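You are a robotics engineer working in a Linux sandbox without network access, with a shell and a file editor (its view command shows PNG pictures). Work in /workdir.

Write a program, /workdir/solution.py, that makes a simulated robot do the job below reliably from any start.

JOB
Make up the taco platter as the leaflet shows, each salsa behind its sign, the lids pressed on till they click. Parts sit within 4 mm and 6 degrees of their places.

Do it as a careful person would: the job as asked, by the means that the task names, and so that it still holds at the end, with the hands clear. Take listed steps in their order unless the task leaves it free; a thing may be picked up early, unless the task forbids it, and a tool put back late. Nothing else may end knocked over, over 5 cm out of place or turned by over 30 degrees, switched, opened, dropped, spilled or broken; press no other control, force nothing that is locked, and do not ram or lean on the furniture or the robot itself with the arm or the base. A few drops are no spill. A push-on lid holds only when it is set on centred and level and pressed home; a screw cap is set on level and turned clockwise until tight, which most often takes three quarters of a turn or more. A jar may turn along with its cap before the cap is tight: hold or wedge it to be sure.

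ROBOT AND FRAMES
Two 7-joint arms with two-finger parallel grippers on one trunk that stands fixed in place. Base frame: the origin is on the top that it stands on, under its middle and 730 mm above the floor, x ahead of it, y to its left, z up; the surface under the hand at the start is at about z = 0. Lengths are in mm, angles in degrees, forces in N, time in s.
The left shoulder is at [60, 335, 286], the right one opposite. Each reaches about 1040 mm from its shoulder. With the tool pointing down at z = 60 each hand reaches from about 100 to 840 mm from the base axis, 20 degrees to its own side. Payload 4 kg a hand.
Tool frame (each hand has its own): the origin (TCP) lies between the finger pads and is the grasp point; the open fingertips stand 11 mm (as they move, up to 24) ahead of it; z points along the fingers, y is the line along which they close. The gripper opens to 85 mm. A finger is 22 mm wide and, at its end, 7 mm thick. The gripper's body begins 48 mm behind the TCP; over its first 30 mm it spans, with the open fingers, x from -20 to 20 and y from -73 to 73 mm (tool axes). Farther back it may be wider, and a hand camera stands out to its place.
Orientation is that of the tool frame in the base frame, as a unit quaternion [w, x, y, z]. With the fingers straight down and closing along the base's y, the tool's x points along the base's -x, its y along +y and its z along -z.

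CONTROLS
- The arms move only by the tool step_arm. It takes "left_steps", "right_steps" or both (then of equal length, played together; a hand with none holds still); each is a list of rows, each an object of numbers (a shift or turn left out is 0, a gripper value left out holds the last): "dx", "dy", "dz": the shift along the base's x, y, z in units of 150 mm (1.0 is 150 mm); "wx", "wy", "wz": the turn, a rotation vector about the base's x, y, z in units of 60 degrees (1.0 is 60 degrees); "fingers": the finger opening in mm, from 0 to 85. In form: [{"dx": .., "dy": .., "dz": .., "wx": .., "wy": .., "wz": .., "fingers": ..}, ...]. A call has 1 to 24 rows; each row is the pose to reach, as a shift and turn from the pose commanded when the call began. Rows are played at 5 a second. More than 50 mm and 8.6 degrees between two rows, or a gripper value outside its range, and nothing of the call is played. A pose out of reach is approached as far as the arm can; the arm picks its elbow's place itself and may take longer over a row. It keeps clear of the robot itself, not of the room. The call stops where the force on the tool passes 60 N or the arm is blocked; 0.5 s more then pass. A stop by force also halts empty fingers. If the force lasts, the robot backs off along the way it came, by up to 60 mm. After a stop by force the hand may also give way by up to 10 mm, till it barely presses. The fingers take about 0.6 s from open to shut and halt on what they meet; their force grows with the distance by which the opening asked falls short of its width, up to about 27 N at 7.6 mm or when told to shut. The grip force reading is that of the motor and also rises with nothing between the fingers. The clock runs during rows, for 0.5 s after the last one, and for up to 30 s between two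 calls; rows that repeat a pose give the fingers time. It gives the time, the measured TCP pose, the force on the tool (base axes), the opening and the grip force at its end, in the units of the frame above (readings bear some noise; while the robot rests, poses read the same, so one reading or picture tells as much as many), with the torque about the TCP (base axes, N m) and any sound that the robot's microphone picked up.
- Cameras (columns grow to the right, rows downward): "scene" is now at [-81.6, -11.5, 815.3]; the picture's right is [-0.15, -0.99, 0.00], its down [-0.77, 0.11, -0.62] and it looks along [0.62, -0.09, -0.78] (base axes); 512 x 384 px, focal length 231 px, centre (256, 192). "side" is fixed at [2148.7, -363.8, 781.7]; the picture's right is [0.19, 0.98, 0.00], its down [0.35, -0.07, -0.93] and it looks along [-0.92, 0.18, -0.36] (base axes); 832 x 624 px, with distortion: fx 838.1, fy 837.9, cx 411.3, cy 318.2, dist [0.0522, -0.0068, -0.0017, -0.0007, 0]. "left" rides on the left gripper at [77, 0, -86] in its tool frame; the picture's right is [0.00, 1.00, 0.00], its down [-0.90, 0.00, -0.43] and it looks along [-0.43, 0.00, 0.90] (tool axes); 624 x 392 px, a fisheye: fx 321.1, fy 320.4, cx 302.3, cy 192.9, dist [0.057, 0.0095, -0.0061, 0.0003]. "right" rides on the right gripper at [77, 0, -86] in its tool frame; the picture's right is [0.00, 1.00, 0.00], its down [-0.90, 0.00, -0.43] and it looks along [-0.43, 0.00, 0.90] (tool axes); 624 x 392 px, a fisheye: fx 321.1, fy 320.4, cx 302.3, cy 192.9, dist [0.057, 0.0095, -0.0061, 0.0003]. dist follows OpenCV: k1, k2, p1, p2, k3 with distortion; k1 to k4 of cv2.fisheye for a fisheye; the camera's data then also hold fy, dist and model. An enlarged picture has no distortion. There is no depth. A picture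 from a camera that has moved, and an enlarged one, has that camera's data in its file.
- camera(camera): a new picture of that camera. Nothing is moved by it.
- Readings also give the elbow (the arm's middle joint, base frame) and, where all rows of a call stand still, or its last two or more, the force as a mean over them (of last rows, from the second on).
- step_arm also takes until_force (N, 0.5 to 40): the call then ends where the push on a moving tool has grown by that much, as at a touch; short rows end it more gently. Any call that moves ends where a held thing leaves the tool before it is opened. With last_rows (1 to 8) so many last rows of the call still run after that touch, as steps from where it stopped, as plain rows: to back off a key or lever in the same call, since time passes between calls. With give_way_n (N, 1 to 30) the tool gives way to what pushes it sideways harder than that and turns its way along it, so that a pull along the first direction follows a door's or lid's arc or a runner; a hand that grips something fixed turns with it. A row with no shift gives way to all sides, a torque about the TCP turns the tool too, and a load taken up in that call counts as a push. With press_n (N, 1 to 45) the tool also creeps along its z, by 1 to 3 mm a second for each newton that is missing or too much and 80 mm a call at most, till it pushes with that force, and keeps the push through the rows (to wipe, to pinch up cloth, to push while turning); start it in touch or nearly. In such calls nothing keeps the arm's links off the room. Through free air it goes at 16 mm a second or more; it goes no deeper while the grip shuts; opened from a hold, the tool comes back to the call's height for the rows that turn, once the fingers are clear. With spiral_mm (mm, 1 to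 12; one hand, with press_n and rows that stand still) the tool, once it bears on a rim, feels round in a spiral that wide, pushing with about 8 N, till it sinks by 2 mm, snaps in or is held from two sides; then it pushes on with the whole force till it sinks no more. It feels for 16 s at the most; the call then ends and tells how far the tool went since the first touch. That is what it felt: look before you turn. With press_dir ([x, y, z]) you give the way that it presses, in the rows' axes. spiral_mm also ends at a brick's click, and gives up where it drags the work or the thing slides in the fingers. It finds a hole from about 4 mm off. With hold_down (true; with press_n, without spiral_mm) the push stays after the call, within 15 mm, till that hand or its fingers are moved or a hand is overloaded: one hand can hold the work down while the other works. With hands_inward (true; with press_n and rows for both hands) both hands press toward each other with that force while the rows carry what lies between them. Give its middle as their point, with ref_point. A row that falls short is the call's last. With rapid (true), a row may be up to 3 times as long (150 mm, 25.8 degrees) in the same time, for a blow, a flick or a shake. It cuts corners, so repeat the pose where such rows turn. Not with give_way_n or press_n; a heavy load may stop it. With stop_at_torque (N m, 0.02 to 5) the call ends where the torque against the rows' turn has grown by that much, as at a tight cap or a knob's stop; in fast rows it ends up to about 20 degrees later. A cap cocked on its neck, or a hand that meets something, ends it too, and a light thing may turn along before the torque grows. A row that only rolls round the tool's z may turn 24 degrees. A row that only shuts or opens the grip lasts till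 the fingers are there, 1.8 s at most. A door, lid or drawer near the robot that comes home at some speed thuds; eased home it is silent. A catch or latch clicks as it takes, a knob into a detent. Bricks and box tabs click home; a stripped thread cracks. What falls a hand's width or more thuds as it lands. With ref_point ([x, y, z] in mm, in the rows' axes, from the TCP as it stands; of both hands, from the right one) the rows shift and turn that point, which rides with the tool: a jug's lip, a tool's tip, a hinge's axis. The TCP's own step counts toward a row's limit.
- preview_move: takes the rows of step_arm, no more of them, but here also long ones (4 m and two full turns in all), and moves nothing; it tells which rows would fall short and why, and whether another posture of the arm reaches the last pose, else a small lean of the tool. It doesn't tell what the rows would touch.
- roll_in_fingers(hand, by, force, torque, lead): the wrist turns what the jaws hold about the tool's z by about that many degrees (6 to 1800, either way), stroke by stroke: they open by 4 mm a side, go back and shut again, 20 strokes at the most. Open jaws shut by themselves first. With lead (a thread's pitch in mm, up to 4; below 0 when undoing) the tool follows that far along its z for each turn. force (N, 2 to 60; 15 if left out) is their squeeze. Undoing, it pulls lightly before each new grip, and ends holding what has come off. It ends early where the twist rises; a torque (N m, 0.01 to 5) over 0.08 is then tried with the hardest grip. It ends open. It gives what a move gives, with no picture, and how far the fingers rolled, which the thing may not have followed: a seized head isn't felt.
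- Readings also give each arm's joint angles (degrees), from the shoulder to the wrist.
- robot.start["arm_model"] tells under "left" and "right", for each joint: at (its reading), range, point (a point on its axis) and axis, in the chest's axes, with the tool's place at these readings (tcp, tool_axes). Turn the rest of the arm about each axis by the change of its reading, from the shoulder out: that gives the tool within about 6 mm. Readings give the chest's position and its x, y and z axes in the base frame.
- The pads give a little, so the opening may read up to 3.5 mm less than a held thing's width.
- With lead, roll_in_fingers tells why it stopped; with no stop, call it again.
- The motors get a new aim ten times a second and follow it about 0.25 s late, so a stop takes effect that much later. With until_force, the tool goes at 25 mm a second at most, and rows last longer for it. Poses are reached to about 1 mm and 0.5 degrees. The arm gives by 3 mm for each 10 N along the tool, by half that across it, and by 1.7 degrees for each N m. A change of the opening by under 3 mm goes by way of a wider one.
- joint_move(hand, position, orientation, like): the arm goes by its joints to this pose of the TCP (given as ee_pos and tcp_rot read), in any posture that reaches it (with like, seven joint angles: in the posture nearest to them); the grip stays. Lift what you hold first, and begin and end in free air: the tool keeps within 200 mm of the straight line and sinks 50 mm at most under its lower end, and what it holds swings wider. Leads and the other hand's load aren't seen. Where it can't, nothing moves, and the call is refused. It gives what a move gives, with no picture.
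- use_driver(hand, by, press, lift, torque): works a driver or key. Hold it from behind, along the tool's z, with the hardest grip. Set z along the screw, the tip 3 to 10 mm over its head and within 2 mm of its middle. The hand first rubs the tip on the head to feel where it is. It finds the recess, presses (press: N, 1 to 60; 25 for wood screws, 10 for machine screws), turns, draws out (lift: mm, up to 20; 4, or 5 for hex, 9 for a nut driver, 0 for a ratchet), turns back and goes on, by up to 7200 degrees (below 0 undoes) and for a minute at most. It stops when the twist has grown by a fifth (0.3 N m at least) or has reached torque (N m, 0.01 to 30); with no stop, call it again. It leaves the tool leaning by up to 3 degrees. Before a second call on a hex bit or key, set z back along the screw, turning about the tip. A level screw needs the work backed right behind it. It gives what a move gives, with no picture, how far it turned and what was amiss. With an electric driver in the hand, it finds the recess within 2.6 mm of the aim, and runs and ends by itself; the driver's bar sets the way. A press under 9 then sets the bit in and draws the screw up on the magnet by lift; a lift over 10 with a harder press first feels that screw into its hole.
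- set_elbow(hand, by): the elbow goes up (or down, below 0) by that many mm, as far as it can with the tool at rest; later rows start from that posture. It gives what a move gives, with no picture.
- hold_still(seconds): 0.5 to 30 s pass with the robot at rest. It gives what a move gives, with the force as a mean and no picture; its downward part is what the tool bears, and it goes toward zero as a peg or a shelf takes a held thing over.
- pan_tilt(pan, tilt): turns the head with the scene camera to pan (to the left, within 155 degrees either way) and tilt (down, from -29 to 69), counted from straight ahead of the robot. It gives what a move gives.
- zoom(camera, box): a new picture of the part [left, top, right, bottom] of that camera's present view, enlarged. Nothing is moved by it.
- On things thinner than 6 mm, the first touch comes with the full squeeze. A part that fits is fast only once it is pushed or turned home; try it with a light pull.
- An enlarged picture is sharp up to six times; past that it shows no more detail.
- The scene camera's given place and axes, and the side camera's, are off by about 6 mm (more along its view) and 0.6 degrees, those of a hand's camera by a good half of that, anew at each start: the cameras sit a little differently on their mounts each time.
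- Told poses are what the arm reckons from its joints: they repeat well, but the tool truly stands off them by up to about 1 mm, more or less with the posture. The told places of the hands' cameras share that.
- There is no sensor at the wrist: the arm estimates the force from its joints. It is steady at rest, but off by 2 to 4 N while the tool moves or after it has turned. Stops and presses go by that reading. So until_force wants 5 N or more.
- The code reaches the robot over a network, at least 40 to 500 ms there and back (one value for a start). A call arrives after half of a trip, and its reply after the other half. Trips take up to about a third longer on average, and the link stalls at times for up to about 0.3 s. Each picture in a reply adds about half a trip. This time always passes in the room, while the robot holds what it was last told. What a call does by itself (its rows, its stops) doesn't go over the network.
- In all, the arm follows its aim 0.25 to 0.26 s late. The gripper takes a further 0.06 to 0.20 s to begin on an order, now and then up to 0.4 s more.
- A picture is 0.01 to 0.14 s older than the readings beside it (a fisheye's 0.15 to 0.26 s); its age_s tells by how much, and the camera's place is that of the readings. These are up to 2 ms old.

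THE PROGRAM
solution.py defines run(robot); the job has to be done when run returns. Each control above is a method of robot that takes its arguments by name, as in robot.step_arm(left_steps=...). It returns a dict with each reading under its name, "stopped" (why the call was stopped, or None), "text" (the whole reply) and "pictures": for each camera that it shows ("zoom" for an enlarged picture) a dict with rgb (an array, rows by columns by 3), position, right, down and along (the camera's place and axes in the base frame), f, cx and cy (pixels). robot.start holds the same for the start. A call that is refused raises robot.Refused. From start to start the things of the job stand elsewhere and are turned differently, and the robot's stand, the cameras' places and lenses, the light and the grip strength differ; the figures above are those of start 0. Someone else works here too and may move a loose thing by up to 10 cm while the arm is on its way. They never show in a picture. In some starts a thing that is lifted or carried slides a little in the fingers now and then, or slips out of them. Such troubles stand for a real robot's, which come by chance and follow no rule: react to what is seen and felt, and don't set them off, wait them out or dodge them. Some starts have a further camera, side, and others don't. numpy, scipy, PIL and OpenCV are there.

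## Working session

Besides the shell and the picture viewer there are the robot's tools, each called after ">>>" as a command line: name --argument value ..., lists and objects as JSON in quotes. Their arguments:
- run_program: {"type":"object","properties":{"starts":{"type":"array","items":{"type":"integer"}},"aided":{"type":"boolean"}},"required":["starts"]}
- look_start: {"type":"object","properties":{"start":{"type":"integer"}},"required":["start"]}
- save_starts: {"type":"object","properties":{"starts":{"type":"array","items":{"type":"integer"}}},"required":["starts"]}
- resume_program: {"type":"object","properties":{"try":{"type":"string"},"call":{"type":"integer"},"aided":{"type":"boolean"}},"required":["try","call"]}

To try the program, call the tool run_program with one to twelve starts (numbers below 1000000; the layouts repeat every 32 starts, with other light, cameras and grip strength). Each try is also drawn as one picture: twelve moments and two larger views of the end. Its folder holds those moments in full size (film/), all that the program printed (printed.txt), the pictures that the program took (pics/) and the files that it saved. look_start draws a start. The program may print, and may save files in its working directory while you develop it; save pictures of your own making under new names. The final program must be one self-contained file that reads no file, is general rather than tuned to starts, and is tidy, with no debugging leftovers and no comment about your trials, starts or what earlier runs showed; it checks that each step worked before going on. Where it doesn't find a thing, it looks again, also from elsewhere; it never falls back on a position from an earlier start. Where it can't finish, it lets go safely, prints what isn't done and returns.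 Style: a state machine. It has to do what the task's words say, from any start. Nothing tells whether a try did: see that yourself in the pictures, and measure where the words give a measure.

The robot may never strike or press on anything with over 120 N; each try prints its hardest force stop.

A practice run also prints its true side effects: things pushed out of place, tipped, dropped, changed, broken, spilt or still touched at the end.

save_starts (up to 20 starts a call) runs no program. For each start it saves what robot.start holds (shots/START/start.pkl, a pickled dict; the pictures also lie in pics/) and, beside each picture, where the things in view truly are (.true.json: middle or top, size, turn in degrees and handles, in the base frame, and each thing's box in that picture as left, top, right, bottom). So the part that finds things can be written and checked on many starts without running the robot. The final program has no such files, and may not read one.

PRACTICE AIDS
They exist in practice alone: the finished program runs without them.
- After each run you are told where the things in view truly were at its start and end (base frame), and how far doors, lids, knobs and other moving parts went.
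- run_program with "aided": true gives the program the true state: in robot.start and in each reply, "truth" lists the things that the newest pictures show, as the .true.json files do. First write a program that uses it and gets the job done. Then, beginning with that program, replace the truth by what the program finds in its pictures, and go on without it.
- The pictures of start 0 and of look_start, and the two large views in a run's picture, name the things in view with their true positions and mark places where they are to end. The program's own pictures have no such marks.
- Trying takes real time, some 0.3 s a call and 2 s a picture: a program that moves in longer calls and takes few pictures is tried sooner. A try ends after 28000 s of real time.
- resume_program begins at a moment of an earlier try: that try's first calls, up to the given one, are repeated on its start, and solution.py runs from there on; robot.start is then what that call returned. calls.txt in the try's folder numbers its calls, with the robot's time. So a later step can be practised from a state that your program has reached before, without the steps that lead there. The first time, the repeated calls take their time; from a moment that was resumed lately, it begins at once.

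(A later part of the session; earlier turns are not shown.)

```bash
cd /workdir && cat src/c_parts.py
```

```text
# ---------------------------------------------------------------- the parts of the kit

MAT_TOP, BOARD_TOP = 12.0, 28.0
SALSAS = ("red", "green", "orange", "white")
STATIONS = (-111.0, -37.0, 37.0, 111.0)
RACK_AT, RAIL_AT = (-48.0, -42.0), (52.0, 0.0)
RACK_PINS, RAIL_PINS, PIN_HEIGHT = 113.0, 150.0, 16.0
VALLEYS = (-66.5, 0.0, 66.5)
RINGS = ((-80.0, 128.0), (-18.0, 128.0))
SLOT_X, SLOT_HEIGHT = 99.0, 11.0
LID_SEAT = 33.0

BRIGHT, DARK = np.full(3, 1 / 3), np.full(3, -1 / 3)
TINTS = {"red": (1, -0.6, -0.4), "green": (0, 1, -1), "orange": (0.8, 0, -0.8), "white": BRIGHT}


def box_corners(x, y, z):
    return np.array([[a, b, c] for a in x for b in y for c in z], float)


def drum_corners(profile, centre=(0, 0, 0)):
    return np.vstack([spokes(16) * radius * 1.01 + height * Z + centre for radius, height in profile])


def disc_points(radius, height):
    return np.vstack([spokes(12) * radius, spokes(6) * radius / 2]) + height * Z


def board_outline():
    """The origin is the middle of the board's top; x runs toward the sign slots."""
    shape = Outline()
    steel, wood = (-0.5, 0, 1), (1, 0, -1)
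    for x, y in RINGS:
        shape.circle((x, y, 7), 25.0, 36, tint=steel)
        shape.circle((x, y, 7), 20.2, 36, inward=(1, 0), tint=steel)
    for (x, y), half in ((RACK_AT, RACK_PINS), (RAIL_AT, RAIL_PINS)):
        for side in (-1, 1):
            shape.circle((x, y + side * half, PIN_HEIGHT), 2.46, 20, tint=Z)
    for side in (-1, 1):
        shape.line((side * 109.6, -165, -2.2), (side * 109.6, 165, -2.2), 30, 0.2 * Z - side * X, inward=-side * X, tint=wood)
        shape.line((-105, side * 169.6, -2.2), (105, side * 169.6, -2.2), 24, 0.2 * Z - side * Y, inward=-side * Y, tint=wood)
        for y in STATIONS:
            x = SLOT_X + side * 2.27
            shape.line((x, y - 25, SLOT_HEIGHT), (x, y + 25, SLOT_HEIGHT), 12, inward=side * X, tint=X)
            x = SLOT_X + side * 6.13
            shape.line((x, y - 25, SLOT_HEIGHT), (x, y + 25, SLOT_HEIGHT), 8, side * X, inward=-side * X, tint=X)
            end = y + side * 26.3
            shape.line((SLOT_X - 1.8, end, SLOT_HEIGHT), (SLOT_X + 1.8, end, SLOT_HEIGHT), 4, inward=side * Y, tint=X)
    for y in STATIONS:
        shape.solid(box_corners((SLOT_X - 6, SLOT_X + 6), (y - 30, y + 30), (0, SLOT_HEIGHT - 0.5)))
    return shape


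def leaflet_outline():
    """The origin is the middle of the card's lower edge; x is the way that it faces, z runs up it."""
    shape = Outline()
    for side in (-1, 1):
        shape.line((0, side * 210, 5), (0, side * 210, 290), 24, X, inward=-side * Y, tint=BRIGHT)
    shape.line((0, -205, 0), (0, 205, 0), 36, X, inward=Z, tint=BRIGHT)
    (y0, y1), (z0, z1) = PLAN_VIEW
    for y, side in ((y0, 1), (y1, -1)):
        shape.line((0, y, z0), (0, y, z1), 12, X, inward=side * Y, tint=DARK)
    for z, side in ((z0, 1), (z1, -1)):
        shape.line((0, y0, z), (0, y1, z), 16, X, inward=side * Z, tint=DARK)
    return shape


# The leaflet's drawing "from above": its extent in y and z, and the middles of its four cups.
PLAN_VIEW = ((47.0, 153.5), (11.5, 80.0))
DRAWN_CUPS = [(0.0, 100.2 + 0.313 * y, 29.5) for y in STATIONS]
LEAFLET_LEAN = 30.0


class Kind:
    """What all things of one kind share. The origin is the middle of the underside.

    They are gripped along their y, `width` across, with the pads about one of `grip_at` and the
    fingertips down to `floor`; `squeeze` is how much less than that width the fingers are asked for.
    The tool may lean about y by up to `most_lean`, and about x by one of `rolls`. From the other hand
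    they are taken at one of `catch_at`, where that differs. A turn by `period` about their own axis
    leaves them looking the same. `sway` is how far they stray in a seat: three shifts and three turns
    along their own axes; `rocks` are the turns about y at which they rest there.
    """
    name, colour, round, soft, period = "", None, False, True, 180.0
    width, grip_at, catch_at, floor, squeeze = 0.0, (), (), 0.0, 10.0
    most_lean, rolls = 30.0, (0.0,)
    least_support, sway, rocks = 0.45, (3, 3, 0.5, 0.3, 0.3, 3), (0.0,)

    def __init__(self):
        self.outline = Outline()
        self.hulls = self.build(self.outline)
        self.planes = [hull_planes(hull) for hull in self.hulls]
        self.corners = np.vstack(self.hulls)
        self.middle = (self.corners.min(0) + self.corners.max(0)) / 2
        self.radius = float(np.linalg.norm(self.corners - self.middle, axis=1).max())
        self.height = float(self.corners[:, 2].max())
        self.title = f"{self.colour} {self.name}" if self.colour else self.name

    def build(self, shape):
        """Fills in the outline and returns the corners of the convex pieces."""
        raise NotImplementedError

    def gripped(self, opening):
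        """The outline between fingers at an opening."""
        return self.outline.squashed(min(1.0, opening / self.width) if self.soft else 1.0)

    def tilts(self):
        """The ways in which it may rest, apart from turns about the vertical."""
        return [np.eye(3)]

    def righted(self, pose, shot):
        """The pose with what the outline leaves open taken from a picture."""
        return pose

    def spins(self):
        return np.arange(0, 360, 15 if self.round else self.period)

    def turned_like(self, pose, other):
        """Of the poses that look the same, the one nearest to another."""
        relative = inverse(pose) @ other
        angle = azimuth((turn_between(relative[:3, 2], Z) @ relative[:3, :3])[:, 0])
        return pose @ spin(angle if self.round else self.period * np.round(angle / self.period))

    def attitudes(self, tilt, step=None):
        """Its poses all round the vertical when it rests at the origin with a tilt."""
        upright = tilt[2, 2] > 0.999
        step = step or (15.0 if self.round else min(6.0, np.degrees(6.0 / self.radius)))
        found = []
        for yaw in [0.0] if upright and self.round else np.arange(0, 180 if upright else 360, step):
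            rotation = turn(Z, yaw) @ tilt
            middle = rotation @ self.middle
            found.append(frame((-middle[0], -middle[1], -(self.corners @ rotation[2]).min()), rotation))
        return found


class Rack(Kind):
    name, width, grip_at, floor = "rack", 34.0, ((0, -33.2, 18), (0, 33.2, 18)), 8.0
    soft, most_lean, least_support = False, 18.0, 0.3

    def build(self, shape):
        hulls = [box_corners((-40, 40), (-123, 123), (0, 3))]
        for side in (-1, 1):
            shape.line((side * 39.8, -123, 2.8), (side * 39.8, 123, 2.8), 40, Z, side * X)
            shape.line((-40, side * 123, 2.8), (40, side * 123, 2.8), 14, Z, side * Y)
            shape.circle((0, side * RACK_PINS, 2.8), 5.0, 20, inward=(1, 0), tint=BRIGHT)
            for tops, feet in (((21.7, 44.6), (14.5, 52.0)), ((88.4, 102.1), (80.8, 102.6))):
                section = [(side * y, z) for ys, z in ((tops, 30.6), (feet, 2.8)) for y in ys]
                hulls.append(np.array([(x, y, z) for x in (-39.2, 39.2) for y, z in section]))
                shape.solid(hulls[-1])
                for top, foot, way in zip(tops, feet, (-side, side)):
                    flank = unit((0, way * 28, abs(top - foot)))
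                    shape.line((-39, side * top, 30.6), (39, side * top, 30.6), 10, Z, flank)
                    shape.line((-39, side * foot, 2.8), (39, side * foot, 2.8), 10, flank)
                    for end in (-1, 1):
                        shape.line((end * 39.2, side * top, 30.6), (end * 39.2, side * foot, 2.8), 3, end * X, flank)
                for end in (-1, 1):
                    shape.line((end * 39.2, side * tops[0], 30.6), (end * 39.2, side * tops[1], 30.6), 4, Z, end * X)
                shape.patch([(x, side * np.mean(tops), 31) for x in (-25, 0, 25)], Z, "pale")
        return hulls


class Rail(Kind):
    name, width, grip_at, floor = "rail", 26.0, ((0, 0, 10),), 3.0
    soft, most_lean = False, 22.0

    def build(self, shape):
        slate = (-1.3, 0, 0.6)
        for side in (-1, 1):
            shape.line((side * 29.9, -162, 14.2), (side * 29.9, 162, 14.2), 44, Z, inward=-side * X, tint=slate)
            shape.line((-30, side * 162, 14.2), (30, side * 162, 14.2), 12, Z, inward=-side * Y, tint=slate)
            shape.line((side * 29.9, -162, 0), (side * 29.9, 162, 0), 44, side * X, inward=Z, tint=slate)
            shape.circle((0, side * RAIL_PINS, 14.2), 4.65, 16, inward=(1, 0), tint=BRIGHT)
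            shape.patch([(x, side * y, 14) for x in (-20, 20) for y in (0, 74, 140)], Z, "black")
        for y in STATIONS:
            shape.circle((0, y, 14.2), 24.6, 32)
        return [box_corners((-30, 30), (-162, 162), (0, 14))]


class Taco(Kind):
    name, width, grip_at, floor, squeeze = "taco", 44.0, ((0, 0, 47),), 33.0, 6.0
    catch_at, most_lean, rolls = ((-18, 0, 45), (18, 0, 45)), 20.0, (0.0, -5.0, 5.0, -9.0, 9.0)
    least_support, sway = 0.37, (3, 2, 0.7, 3, 1, 3)

    def build(self, shape):
        angles = np.radians(np.linspace(10, 170, 36))
        x, z = 59.6 * np.cos(angles), 4.1 + 47.1 * np.sin(angles) ** 1.21
        half, rim = 11.4 + 0.21 * z, unit(np.column_stack([x / 60, 0 * x, z / 45 + 0.3]))
        hull = [box_corners((-61.5, 61.5), (-11.4, 11.4), (0,))]
        for side in (-1, 1):
            wall = unit((0, side, -0.21))
            outer, inner = (np.column_stack([x, side * (half - inset), z]) for inset in (0, 2.1))
            shape.add(outer, np.gradient(outer, axis=0), rim, wall, inward=-side * Y - 0.5 * rim, tint=(0.5, 0.5, 0))
            shape.add(inner, np.gradient(inner, axis=0), rim, inward=side * Y, tint=(0.5, 0.5, 0))
            shape.line((side * 61.8, -9, 2.3), (side * 61.8, 9, 2.3), 6, unit((side, 0, 0.6)), inward=-side * X, tint=(0.5, 0.5, 0))
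            shape.line((-58, side * 11.6, 1), (58, side * 11.6, 1), 20, unit((0, side, -0.5)), inward=Z, tint=(1, 0, -1))
            shape.patch(outer[6:-6:3] - side * Y, Z, "shell")
            shape.patch([(a, side * (11.4 + 0.21 * c), c) for a in (-30, -15, 0, 15, 30) for c in (15, 24, 33)], wall, "shell")
            hull.append(outer[::5])
        shape.solid([(0.85 * a, side * (8 + 0.18 * c), 0.85 * c) for a, c in zip(x[::5], z[::5]) for side in (-1, 1)])
        shape.patch([(a, b, 38) for a in (-30, -15, 0, 15, 30) for b in (-5, 5)], Z, "filling")
        return [np.vstack(hull + [[(0, -22, 51), (0, 22, 51)]])]

    def tilts(self):
        return [np.eye(3), turn(X, 78)]


class Lime(Kind):
    name, round, width, grip_at, floor = "lime", True, 46.0, ((0, 0, 21),), 10.0
    most_lean, sway = 45.0, (2, 2, 0.7, 5, 5, 3)

    def build(self, shape):
        shape.circle((0, 0, 24.2), 21.5, 40, tint=(0.5, 0, 0.5))
        shape.circle((0, 0, 24.2), 18.8, 40, inward=(1, 0), tint=Z)
        shape.circle((0, 0, 24.0), 22.95, 40, Z, tint=(0, 1, -1))
        shape.patch(disc_points(14, 24), Z, "lime")
        return [drum_corners([(6, 0), (17, 7), (22, 16), (23, 24)])]

    def tilts(self):
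        return [np.eye(3), turn(X, 38)]


class Cup(Kind):
    name, round, width, grip_at, floor = "cup", True, 54.0, ((0, 0, 39),), 23.0
    most_lean, least_support = 48.0, 0.4

    def __init__(self, colour):
        self.colour = colour
        super().__init__()

    def build(self, shape):
        tint = TINTS[self.colour]
        out = spokes(64)
        shape.circle((0, 0, 32.5), 25.7, 64, Z, (-1, 0.4), (-1, -0.5), tint=tint, rule=BOTH)
        shape.add(25.7 * out + 32.5 * Z, np.cross(Z, out), out - 0.4 * Z, 1.4 * Z - out, rule=BOTH)
        shape.circle((0, 0, 32.5), 25.7, 64, 0 * Z, (1, -1.4), (-1, -0.5), tint=tint)
        shape.circle((0, 0, 42.1), 26.5, 32, Z, (1, 0), faint=90)
        shape.circle((0, 0, 0), 21.8, 28, 0 * Z, (1, -0.1), (-1, 1), tint=tint, faint=50)
        shape.lathe([(21.8 + z / 8, z) for z in range(0, 33, 4)], tint=tint, faint=50)
        shape.patch(disc_points(19, 32.5), 0.3 * Z, self.colour)
        for out in spokes(12):
            shape.patch([23 * out + 10 * Z, 24 * out + 22 * Z], out - 0.8 * Z, self.colour)
        return [drum_corners([(22, 0), (27, 42)])]

    def tilts(self):
        return [np.eye(3), turn(X, 83)]


class Lid(Kind):
    name, round, width, grip_at, floor = "lid", True, 58.0, ((0, 0, 10),), 1.5
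    most_lean, least_support = 36.0, 0.55

    def build(self, shape):
        shape.circle((0, 0, 11.8), 24.9, 48, inward=(1, 0), tint=BRIGHT)
        shape.circle((0, 0, 11.4), 29.0, 48, tint=BRIGHT)
        shape.patch(spokes(20) * 26.7 + 11.8 * Z, Z, "white")
        return [drum_corners([(29, 0), (29, 12)])]


class Sign(Kind):
    name, width, grip_at, floor = "sign", 50.0, ((0, 0, 35),), 21.0
    most_lean, sway, rocks = 42.0, (0.4, 1.5, 0.3, 0.3, 5, 0.8), (0.0, -8.0, 8.0)

    def __init__(self, colour):
        self.colour = colour
        super().__init__()

    def build(self, shape):
        """The foot counts only when seen face on, as when lying flat; a holder or a slot hides it."""
        tint = TINTS[self.colour]
        shaded_tint, shaded_colour = (0.0, "pale") if self.colour == "white" else (tint, self.colour)
        for side in (-1, 1):
            x, face, flat = side * 1.5, side * X, unit(side * X - 1.2 * Z)
            shape.line((x, -25, 44), (x, 25, 44), 20, Z, face, inward=-face - 0.5 * Z, tint=tint)
            shape.line((x, -25, 0), (x, 25, 0), 20, flat, inward=Z, tint=tint, faint=55)
            for end in (-1, 1):
                shape.line((x, end * 25, 16), (x, end * 25, 44), 10, face, end * Y, inward=-end * Y, tint=shaded_tint)
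                shape.line((x, end * 25, 0), (x, end * 25, 16), 6, flat, inward=-end * Y, tint=tint, faint=55)
            shape.patch([(x, y, z) for y in (-18, 0, 18) for z in (5, 22)], flat, self.colour)
            shape.line((-1.5, side * 25, 44), (1.5, side * 25, 44), 4, inward=-side * Y, tint=shaded_tint)
        for z, colour in ((39, shaded_colour), (43.7, self.colour)):
            shape.patch([(0, y, z) for y in range(-22, 23, 6)], 0 * Z, colour)
        return [box_corners((-1.5, 1.5), (-25, 25), (0, 44))]

    def tilts(self):
        return [np.eye(3), turn(Y, 90)]

    def righted(self, pose, shot):
        """Both faces bear the word in their upper half, which tells a flat sign's top from its foot."""
        if abs(pose[2, 2]) > 0.6:
            return pose
        band = np.array([(0, y, z) for y in np.arange(-19, 19, 0.7) for z in (26, 28, 30, 32)])
        options = [pose, pose @ frame((0, 0, 44), turn(X, 180))]
        return max(options, key=lambda option: shot.sample(shot.project(carry(option, band))).std(axis=0).sum())

    def gripped(self, opening):
        """The silhouette with the foot; the pads cover a sliver of the upper sides."""
        shape, tint = Outline(), 0.0 if self.colour == "white" else TINTS[self.colour]
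        for side in (-1, 1):
            x, face = side * 1.5, side * X
            shape.line((x, -23, 44), (x, 23, 44), 16, Z, face - 0.03 * Z, inward=-face - 0.5 * Z, tint=tint, rule=ONE)
            shape.line((x, -24, 0), (x, 24, 0), 16, face + 0.05 * Z, inward=Z - 0.5 * face, tint=tint)
            shape.line((-1.5, side * 24.6, 44), (1.5, side * 24.6, 44), 3, inward=-side * Y, tint=TINTS[self.colour])
            for end in (-1, 1):
                for half, low, high in ((25, 0, 18), (24.6, 26, 44)):
                    shape.line((x, end * half, low), (x, end * half, high), 8, face, inward=-end * Y, tint=TINTS[self.colour])
        return shape


class Fallen(Kind):
    """A thing on its side, as it is gripped from above to be handed over. `own` is its proper frame in this one."""
    period = 360.0

    def __init__(self, proper, own, rest, **grip):
        self.proper, self.own, self.rest = proper, own, rest
        for name in ("name", "colour", "soft", "squeeze", "least_support"):
            setattr(self, name, getattr(proper, name))
        vars(self).update(grip)
        super().__init__()

    def build(self, shape):
        hulls = self.proper.build(shape)
        shape.move(self.own)
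        return [carry(self.own, hull) for hull in hulls]

    def tilts(self):
        return [self.rest]

    def righted(self, pose, shot):
        return self.like(self.proper.righted(pose @ self.own, shot))

    def like(self, pose):
        """The pose of this kind that matches a pose of the proper kind."""
        return max((pose @ spin(degrees) @ inverse(self.own) for degrees in self.proper.spins()), key=lambda option: option[2, 2])


BOARD, LEAFLET = board_outline(), leaflet_outline()
RACK, RAIL, TACO, LIME, LID = Rack(), Rail(), Taco(), Lime(), Lid()
CUPS = {colour: Cup(colour) for colour in SALSAS}
SIGNS = {colour: Sign(colour) for colour in SALSAS}
FALLEN = {fallen.proper: fallen for fallen in (
    Fallen(TACO, frame((0, 25.5, 22), turn(X, 90)), turn(X, -12),
           width=51.0, grip_at=((-18, 0, 36), (18, 0, 36)), floor=19.0, most_lean=20.0),
    *(Fallen(cup, frame((-21, 0, 27), turn(Y, 90)), turn(Y, -7), width=48.0, grip_at=((-15, 0, 30),), floor=15.0, most_lean=20.0)
      for cup in CUPS.values()),
    *(Fallen(sign, frame((-22, 0, 1.5), turn(Y, 90)), np.eye(3), width=50.0, grip_at=((-18, 0, 3),), floor=0.3, most_lean=0.0)
      for sign in SIGNS.values()))}
```

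```bash
cd /workdir && cat t_rel.py; grep -n "" runs/033_start69/dbg.txt | sed -n 1,120p | cut -c1-170
```

```text
def run(robot):
    _DEV['robot']=robot
    job=Job(robot); job.survey(); w=job.world; rng=np.random.default_rng(int(robot.start['left_ee_pos'][0]*10))
    signs=[t for t in w.things if t.kind.name=='sign'][:3]; at={}
    left=job.hands[0]
    def let_go(self):
        hand=self.hand
        if self.held is not None:
            self.thing.pose,self.held=hand.tool@self.held,None
            t0=hand.rig.readings['t']
            if V=='B':
                hand.rig.call('step_arm',**{hand.side+'_steps':[dict(fingers=float(v)) for v in np.arange(47,52.6,0.4)]})
            if V=='C':
                hand.play([shifted(hand.aim,1.5*Z)],rest=0)
            dbg('  variant',V,round(hand.rig.readings['t']-t0,1),hand.opening,hand.force)
            hand.set_fingers(max(hand.opening+6,self.kind.width+2*self.grip.put_gap))
        self.rise()
    Porter.let_go=let_go
    out=[]
    for n in range(18):
        if not signs: break
        t=signs[n%len(signs)]; V='ABC'[(n+n//3)%3]
        y=[y for y in STATIONS if y not in at.values()][-1]; dx=rng.choice([-0.9,-0.4,0.0,0.4])
        place=Place('slot',t.kind,frame((SLOT_X+dx,y,0)),SLOT_HEIGHT)
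        g=plan_grip([left],t,place.pose(w),w.solids(t)) or plan_grip(job.hands,t,place.pose(w),w.solids(t))
        if g is None: continue
        p=Porter(job.scout,t,place,g,[])
        try:
            p.approach(); p.take(); p.put(); p.release(); at[t]=y
            T=[x for x in _DEV['truth'] if t.kind.colour in x['name'] and 'sign' in x['name']]
            out.append('%s%+.1f:%s'%(V,dx,T[0]['tilt'] if T else '?'))
        except Setback as e:
            out.append('(%s)'%str(e)[:30]); job.free_hand(p); signs.remove(t)
    print(' '.join(out))
1:SURVEY @ 0 t 0
2:  board [572.7 -16.5  28. ] ['red', 'green', 'orange', 'white'] [array([-0.2, -3. ,  3.8]), array([-2.7, -2.6, -1.2])] [ 0.43 -1.28  0.  ]
3:    rack [ 295. -306.   25.] 5 | steel taco rack d=[-0.3 -1.1 -0.4] tilt 4.9/4
4:    rail [388. -17.  19.] 0 | black salsa rail d=[ 0.2 -0.2 -0.1] tilt 0.1/0
5:    taco [ 615. -416.   38.] 0 | beef taco d=[ 0.4 -0.3 -0.5] tilt 0.0/0
6:    taco [ 615. -336.   37.] 0 | beef taco d=[-0.3 -0.4 -0.5] tilt 0.0/0
7:    taco [ 614. -257.   38.] 0 | beef taco d=[-0.2 -0.6 -0.5] tilt 0.0/0
8:    lime [ 506. -506.   12.] 0 | lime half d=[ 1.1 -0.8  0. ] tilt 0.0/0
9:    lime [ 590. -497.   12.] 0 | lime half d=[ 0.7 -0.7 -0. ] tilt 0.0/0
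10:    lid [382. 218.  18.] 0 
11:    lid [471. 218.  18.] 0 
12:    lid [383. 306.  18.] 0 
13:    lid [472. 306.  18.] 0 
14:    red cup [562. 219.  33.] 0 | red salsa cup d=[ 0.9 -0.3 -0.1] tilt 0.1/0
15:    green cup [647. 219.  33.] 0 | green salsa cup d=[ 1.1 -0.1  0. ] tilt 0.1/0
16:    orange cup [567. 327.  33.] 0 | orange salsa cup d=[ 0.3 -0.3 -0.1] tilt 0.0/0
17:    white cup [455. 476.  21.] 0 | white salsa cup d=[0.8 0.4 0.1] tilt 0.1/0
18:    red sign [554. 399.  28.] 1 | red salsa sign d=[-1.8 -0.1 -5.9] tilt 0.7/0
19:    green sign [406. 398.  34.] 0 | green salsa sign d=[-0.3  0.3 -0.1] tilt 0.0/0
20:    orange sign [631. 399.  34.] 0 | orange salsa sign d=[ 0.3 -0.1 -0. ] tilt 0.0/0
21:    white sign [481. 398.  34.] 0 | white salsa sign d=[-0.3  0.2  0. ] tilt 0.0/0
22:  measure 38 red sign [ 1.4 -0.   5.9 -0.1 -0.7 -2.3] merit 0.54 | red salsa sign d=[-0.6 -0.  -0.1] tilt 0.0/0
23:  measure 41 red sign [ 0.4 -0.2 -0.2 -0.   0.  -0. ] merit 0.48 | red salsa sign d=[-0.2 -0.3 -0.3] tilt 0.0/0
24:  grip left lean 5.0 cost 1.8 0.0 0.0 9.0 9.0 slot
25:  width 49.9 26.0
26:  load 48 [-1.3  0.2 -0.5  0.   0.9 -0. ] sup 0.87 | red salsa sign d=[-1.  -0.  -0.6] tilt 0.6/0
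27:  place [ 0.  -0.5  0.2 -0.   0.  -0.1] [  0.84 307.  ]
28:  load 50 [-0.4  0.  -1.5 -0.   2.1 -0.1] sup 0.87 | red salsa sign d=[-0.3 -0.1 -1.5] tilt 2.1/1
29:  place [ 0.1 -0.2  0.5  0.   0.  -0.1] [  0.82 140.  ]
30:  load 54 [-0.1  0.  -0.   0.  -0.1  0. ] sup 0.89 | red salsa sign d=[-0.6 -0.3 -2.8] tilt 0.1/3
31:  place [-0.3 -0.4  0.4  0.   0.  -0.2] [  0.82 134.  ]
32:  load 57 [-0.   0.  -0.1 -0.   0.1 -0. ] sup 0.89 | red salsa sign d=[-0.8 -0.  -2.1] tilt 0.1/3
33:  place [-0.1 -0.   0.6  0.1  0.  -0.2] [  0.82 133.  ]
34:  load 64 [ 0.  -0.   0.  -0.  -0.1 -0. ] sup 0.88 | red salsa sign d=[-0.6  0.  -1.7] tilt 0.1/3
35:  place [-0.2  0.   0.5  0.   0.  -0.1] [  0.88 132.  ]
36:  variant A 0.0 49.9 [-0.3  0.8  1.7]
37:  measure 81 orange sign [-0.6  0.3 -0.   0.  -0.  -1.1] merit 0.54 | orange salsa sign d=[-0.4  0.2 -0. ] tilt 0.0/0
38:  measure 84 orange sign [-0.2  0.  -0.2  0.   0.  -0. ] merit 0.49 | orange salsa sign d=[-0.5  0.2 -0.2] tilt 0.0/0
39:  grip left lean -0.0 cost 0.3 0.0 0.0 9.0 9.0 slot
40:  width 49.9 27.4
41:  load 91 [-0.7 -0.   0.   0.   0.2  0. ] sup 0.90 | orange salsa sign d=[-0.9 -0.8 -0.2] tilt 0.4/1
42:  place [ 0.1 -0.5  0.1 -0.   0.  -0.1] [  0.81 307.  ]
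43:  load 95 [-0.  -0.  -0.2 -0.   0.1 -0. ] sup 0.95 | orange salsa sign d=[-0.4  0.1 -0.6] tilt 0.2/1
44:  place [-0.2  0.1  0.2 -0.   0.  -0.1] [  0.87 190.  ]
45:  seated [-0.2  0.3 -0.4] [0.3 0.1 1.7] [-0.2  0.3 -0.4]  True
46:  variant B 4.9 53.3 [ 0.4 -0.2  1.1]
47:  measure 104 orange sign [-0.   0.5 -0.1 -0.  -7.5 -0. ] merit 0.31 | orange salsa sign d=[-0.7 -0.2 -0. ] tilt 7.5/9
48:  measure 106 green sign [-0.5 -0.5 -0.1 -0.   0.   0.1] merit 0.47 | green salsa sign d=[-0.8 -0.2 -0.2] tilt 0.0/0
49:  measure 109 green sign [ 0.4  0.2 -0.2 -0.   0.   0. ] merit 0.45 | green salsa sign d=[-0.4 -0.  -0.3] tilt 0.0/0
50:  grip left lean 5.0 cost 1.8 0.0 0.0 9.0 6.0 slot
51:  width 49.9 27.2
52:  load 116 [-0.8 -0.1  0.   0.1  0.2 -0. ] sup 0.87 | green salsa sign d=[-1.3 -0.5  0. ] tilt 0.1/0
53:  place [-0.3 -0.   0.3 -0.   0.1 -0.2] [  0.91 211.  ]
54:  load 118 [ 0.1  0.  -0.2  0.   0.1  0. ] sup 0.85 | green salsa sign d=[-0.2 -0.3 -0.4] tilt 0.1/0
55:  place [ 0.1 -0.   0.2 -0.   0.1 -0.2] [  0.84 121.  ]
56:  seated [-0.1  0.5 -0.9] [0.8 0.3 1. ] [-0.1  0.5 -0.9]  True
57:  variant C 1.2 49.9 [ 0.7  0.5 -0.3]
58:  measure 124 green sign [-0.   0.3 -0.   0.  -8.   0. ] merit 0.27 | green salsa sign d=[-0.1  0.5 -0. ] tilt 8.0/9
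59:  measure 126 orange sign [ 0.   0.3  0.1 -0.  -0.7 -0.1] merit 0.54 | orange salsa sign d=[-0.8 -0.  -0.2] tilt 8.2/9
60:  measure 129 orange sign [-0.  -0.5 -0.   0.   0.4 -0. ] merit 0.51 | orange salsa sign d=[-0.7 -0.5 -0.3] tilt 7.8/9
61:  grip left lean 16.0 cost 3.8 0.0 0.0 6.0 6.0 slot
62:  width 49.9 27.6
63:  load 137 [ 0.1  0.2 -0.1 -0.  -0.1 -0.1] sup 0.95 | orange salsa sign d=[-0.9  0.2 -0. ] tilt 0.3/1
64:  place [-0.1  0.   0.4 -0.  -0.  -0.2] [  0.92 159.  ]
65:  load 140 [ 0.  -0.  -0.  -0.  -0.1 -0. ] sup 0.96 | orange salsa sign d=[-0.5  0.2 -0.6] tilt 0.1/1
66:  place [-0.1  0.1  0.4  0.  -0.  -0.2] [  0.84 102.  ]
67:  seated [ 0.4 -0.6 -0.8] [-0.5  0.3  1. ] [ 0.4 -0.6 -0.8]  True
68:  variant B 4.9 52.7 [-0.6  0.2  0.2]
69:  measure 146 orange sign [-0.  -0.3 -0.   0.   4.7 -0.1] merit 0.52 | orange salsa sign d=[-0.3  0.1  0.3] tilt 4.7/4
70:  measure 148 green sign [ 0.  -0.3  0.  -0.  -0.2 -0.2] merit 0.51 | green salsa sign d=[-0.3  0.1 -0.2] tilt 8.2/9
71:  measure 151 green sign [-0.   0.2 -0.1 -0.   0.5 -0. ] merit 0.28 | green salsa sign d=[-0.1  0.3 -0.3] tilt 7.7/9
72:  grip left lean -0.0 cost 1.5 0.0 0.0 6.0 9.0 slot
73:  width 49.9 27.5
74:  load 158 [-0.4  0.  -0.   0.  -0.1  0. ] sup 0.86 | green salsa sign d=[-0.2  0.3  0.3] tilt 0.2/1
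75:  place [ 0.1 -0.   0.3 -0.   0.  -0.1] [  0.76 302.  ]
76:  load 160 [ 0.2  0.  -0.1  0.  -0.2 -0. ] sup 0.86 | green salsa sign d=[-0.3 -0.1  0.1] tilt 0.4/1
77:  place [ 0.1 -0.1  0.5  0.   0.  -0.1] [  0.88 198.  ]
78:  seated [-0.6 -0.3 -0.9] [-1.1 -1.   1.6] [-0.6 -0.3 -0.9]  True
79:  variant C 1.2 49.9 [-3.1 -1.   1.1]
80:  measure 166 green sign [-0.   0.4 -0.1 -0.   2.5 -0. ] merit 0.31 | green salsa sign d=[0.5 0.4 0.4] tilt 2.5/2
81:  measure 168 orange sign [ 0.1 -0.4 -0.   0.  -0.3 -0.1] merit 0.53 | orange salsa sign d=[-0.2 -0.5 -0.1] tilt 4.4/4
82:  measure 171 orange sign [ 0.   0.2 -0.  -0.   0.1 -0. ] merit 0.52 | orange salsa sign d=[-0.2 -0.2 -0.1] tilt 4.5/4
83:  grip left lean 21.0 cost 2.8 0.0 0.0 9.0 9.0 slot
84:  width 49.9 28.4
85:  load 178 [-0.1 -0.  -0.1  0.1 -0.3 -0. ] sup 0.95 | orange salsa sign d=[-0.7  0.5 -0.8] tilt 0.4/1
86:  place [ 0.1  0.5  0.3  0.  -0.  -0.2] [  0.93 153.  ]
87:  load 182 [ 0.  -0.  -0.1  0.  -0.2  0. ] sup 0.96 | orange salsa sign d=[-0.  -0.3 -0.5] tilt 0.3/1
88:  place [-0.   0.4  0.3  0.  -0.  -0.2] [ 0.66 95.  ]
89:  seated [ 0.  -0.6 -0.6] [0.1 0.6 1.3] [ 0.  -0.6 -0.6]  True
90:  variant A 0.0 49.9 [0.1 0.6 1.3]
91:  measure 188 orange sign [ 0.1 -0.6 -0.   0.   8.6 -0. ] merit 0.53 | orange salsa sign d=[-0.1  0.   0. ] tilt 8.6/9
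92:  measure 190 green sign [ 0.1  0.   0.1  0.  -0.1 -0.1] merit 0.51 | green salsa sign d=[ 0.3  0.6 -0. ] tilt 2.4/2
93:  measure 193 green sign [-0.  -0.5  0.   0.  -0.5 -0. ] merit 0.49 | green salsa sign d=[ 0.1  0.1 -0. ] tilt 1.9/2
94:  grip left lean 21.0 cost 2.4 0.0 0.0 9.0 9.0 slot
95:  width 49.9 28.3
96:  load 202 [-1.3 -0.  -0.6  0.1  1.6  0. ] sup 0.84 | green salsa sign d=[ 0.1 -0.1 -0.9] tilt 1.7/2
97:  place [ 0.3 -0.3  0.2  0.  -0.  -0.2] [  0.9 152. ]
98:  load 204 [ 0.  -0.   0.1 -0.  -0.1  0. ] sup 0.90 | green salsa sign d=[-1.  -0.1 -0.9] tilt 0.1/0
99:  place [-0.2  0.2  0.2  0.  -0.  -0.2] [ 0.6 92. ]
100:  seated [-0.5 -0.3 -0.9] [-0.7 -0.6  0. ] [-0.5 -0.3 -0.9]  True
101:  variant C 1.2 49.9 [-0.5 -0.4 -0.6]
102:  measure 210 green sign [-0.  -0.3 -0.   0.  -7.9  0. ] merit 0.41 | green salsa sign d=[-0.8  0.2 -0.1] tilt 7.9/9
103:  measure 212 orange sign [-0.   0.2  0.   0.  -0.1 -0.1] merit 0.53 | orange salsa sign d=[-0.1 -0.2 -0.2] tilt 8.5/9
104:  measure 215 orange sign [-0.1 -0.1 -0.   0.   0.4 -0. ] merit 0.52 | orange salsa sign d=[-0.1 -0.2 -0.3] tilt 8.9/9
105:  grip left lean 16.0 cost 2.4 0.0 0.0 6.0 9.0 slot
106:  width 49.9 27.0
107:  load 222 [-0.7  0.  -0.2  0.   0.2  0. ] sup 0.94 | orange salsa sign d=[-0.7 -0.1  0. ] tilt 0.5/0
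108:  place [ 0.   0.2  0.3  0.   0.1 -0.2] [  0.89 223.  ]
109:  load 224 [-0.1 -0.  -0.1  0.   0.1  0. ] sup 0.96 | orange salsa sign d=[-0.2 -0.1 -0.5] tilt 0.3/0
110:  place [-0.   0.1  0.3  0.   0.1 -0.2] [  0.64 106.  ]
111:  seated [-0.3  0.1 -0.6] [0.  0.  2.6] [-0.3  0.1 -0.6]  True
112:  variant A 0.0 49.9 [0.  0.  2.6]
113:  measure 229 orange sign [-0.   0.3 -0.   0.  -7.7 -0. ] merit 0.43 | orange salsa sign d=[-0.6 -0.4  0. ] tilt 7.6/9
114:  measure 231 green sign [ 0.  -0.2  0.  -0.  -0.6 -0.1] merit 0.49 | green salsa sign d=[-0.8 -0.3 -0.2] tilt 8.4/9
115:  measure 234 green sign [-0.   0.9 -0.1 -0.   0.7 -0. ] merit 0.29 | green salsa sign d=[-0.6  0.6 -0.3] tilt 7.7/9
116:  grip left lean 5.0 cost 2.0 0.0 0.0 9.0 6.0 slot
117:  width 49.9 27.8
118:  load 241 [-0.3  0.1 -0.1  0.1 -0.  -0. ] sup 0.86 | green salsa sign d=[-0.9 -0.6 -0.6] tilt 0.2/1
119:  place [-0.  -0.   0.4 -0.   0.1 -0.2] [  0.93 211.  ]
120:  load 243 [ 0.2  0.  -0.1  0.  -0.2 -0. ] sup 0.85 | green salsa sign d=[-0.9 -0.7 -0.6] tilt 0.3/1
```

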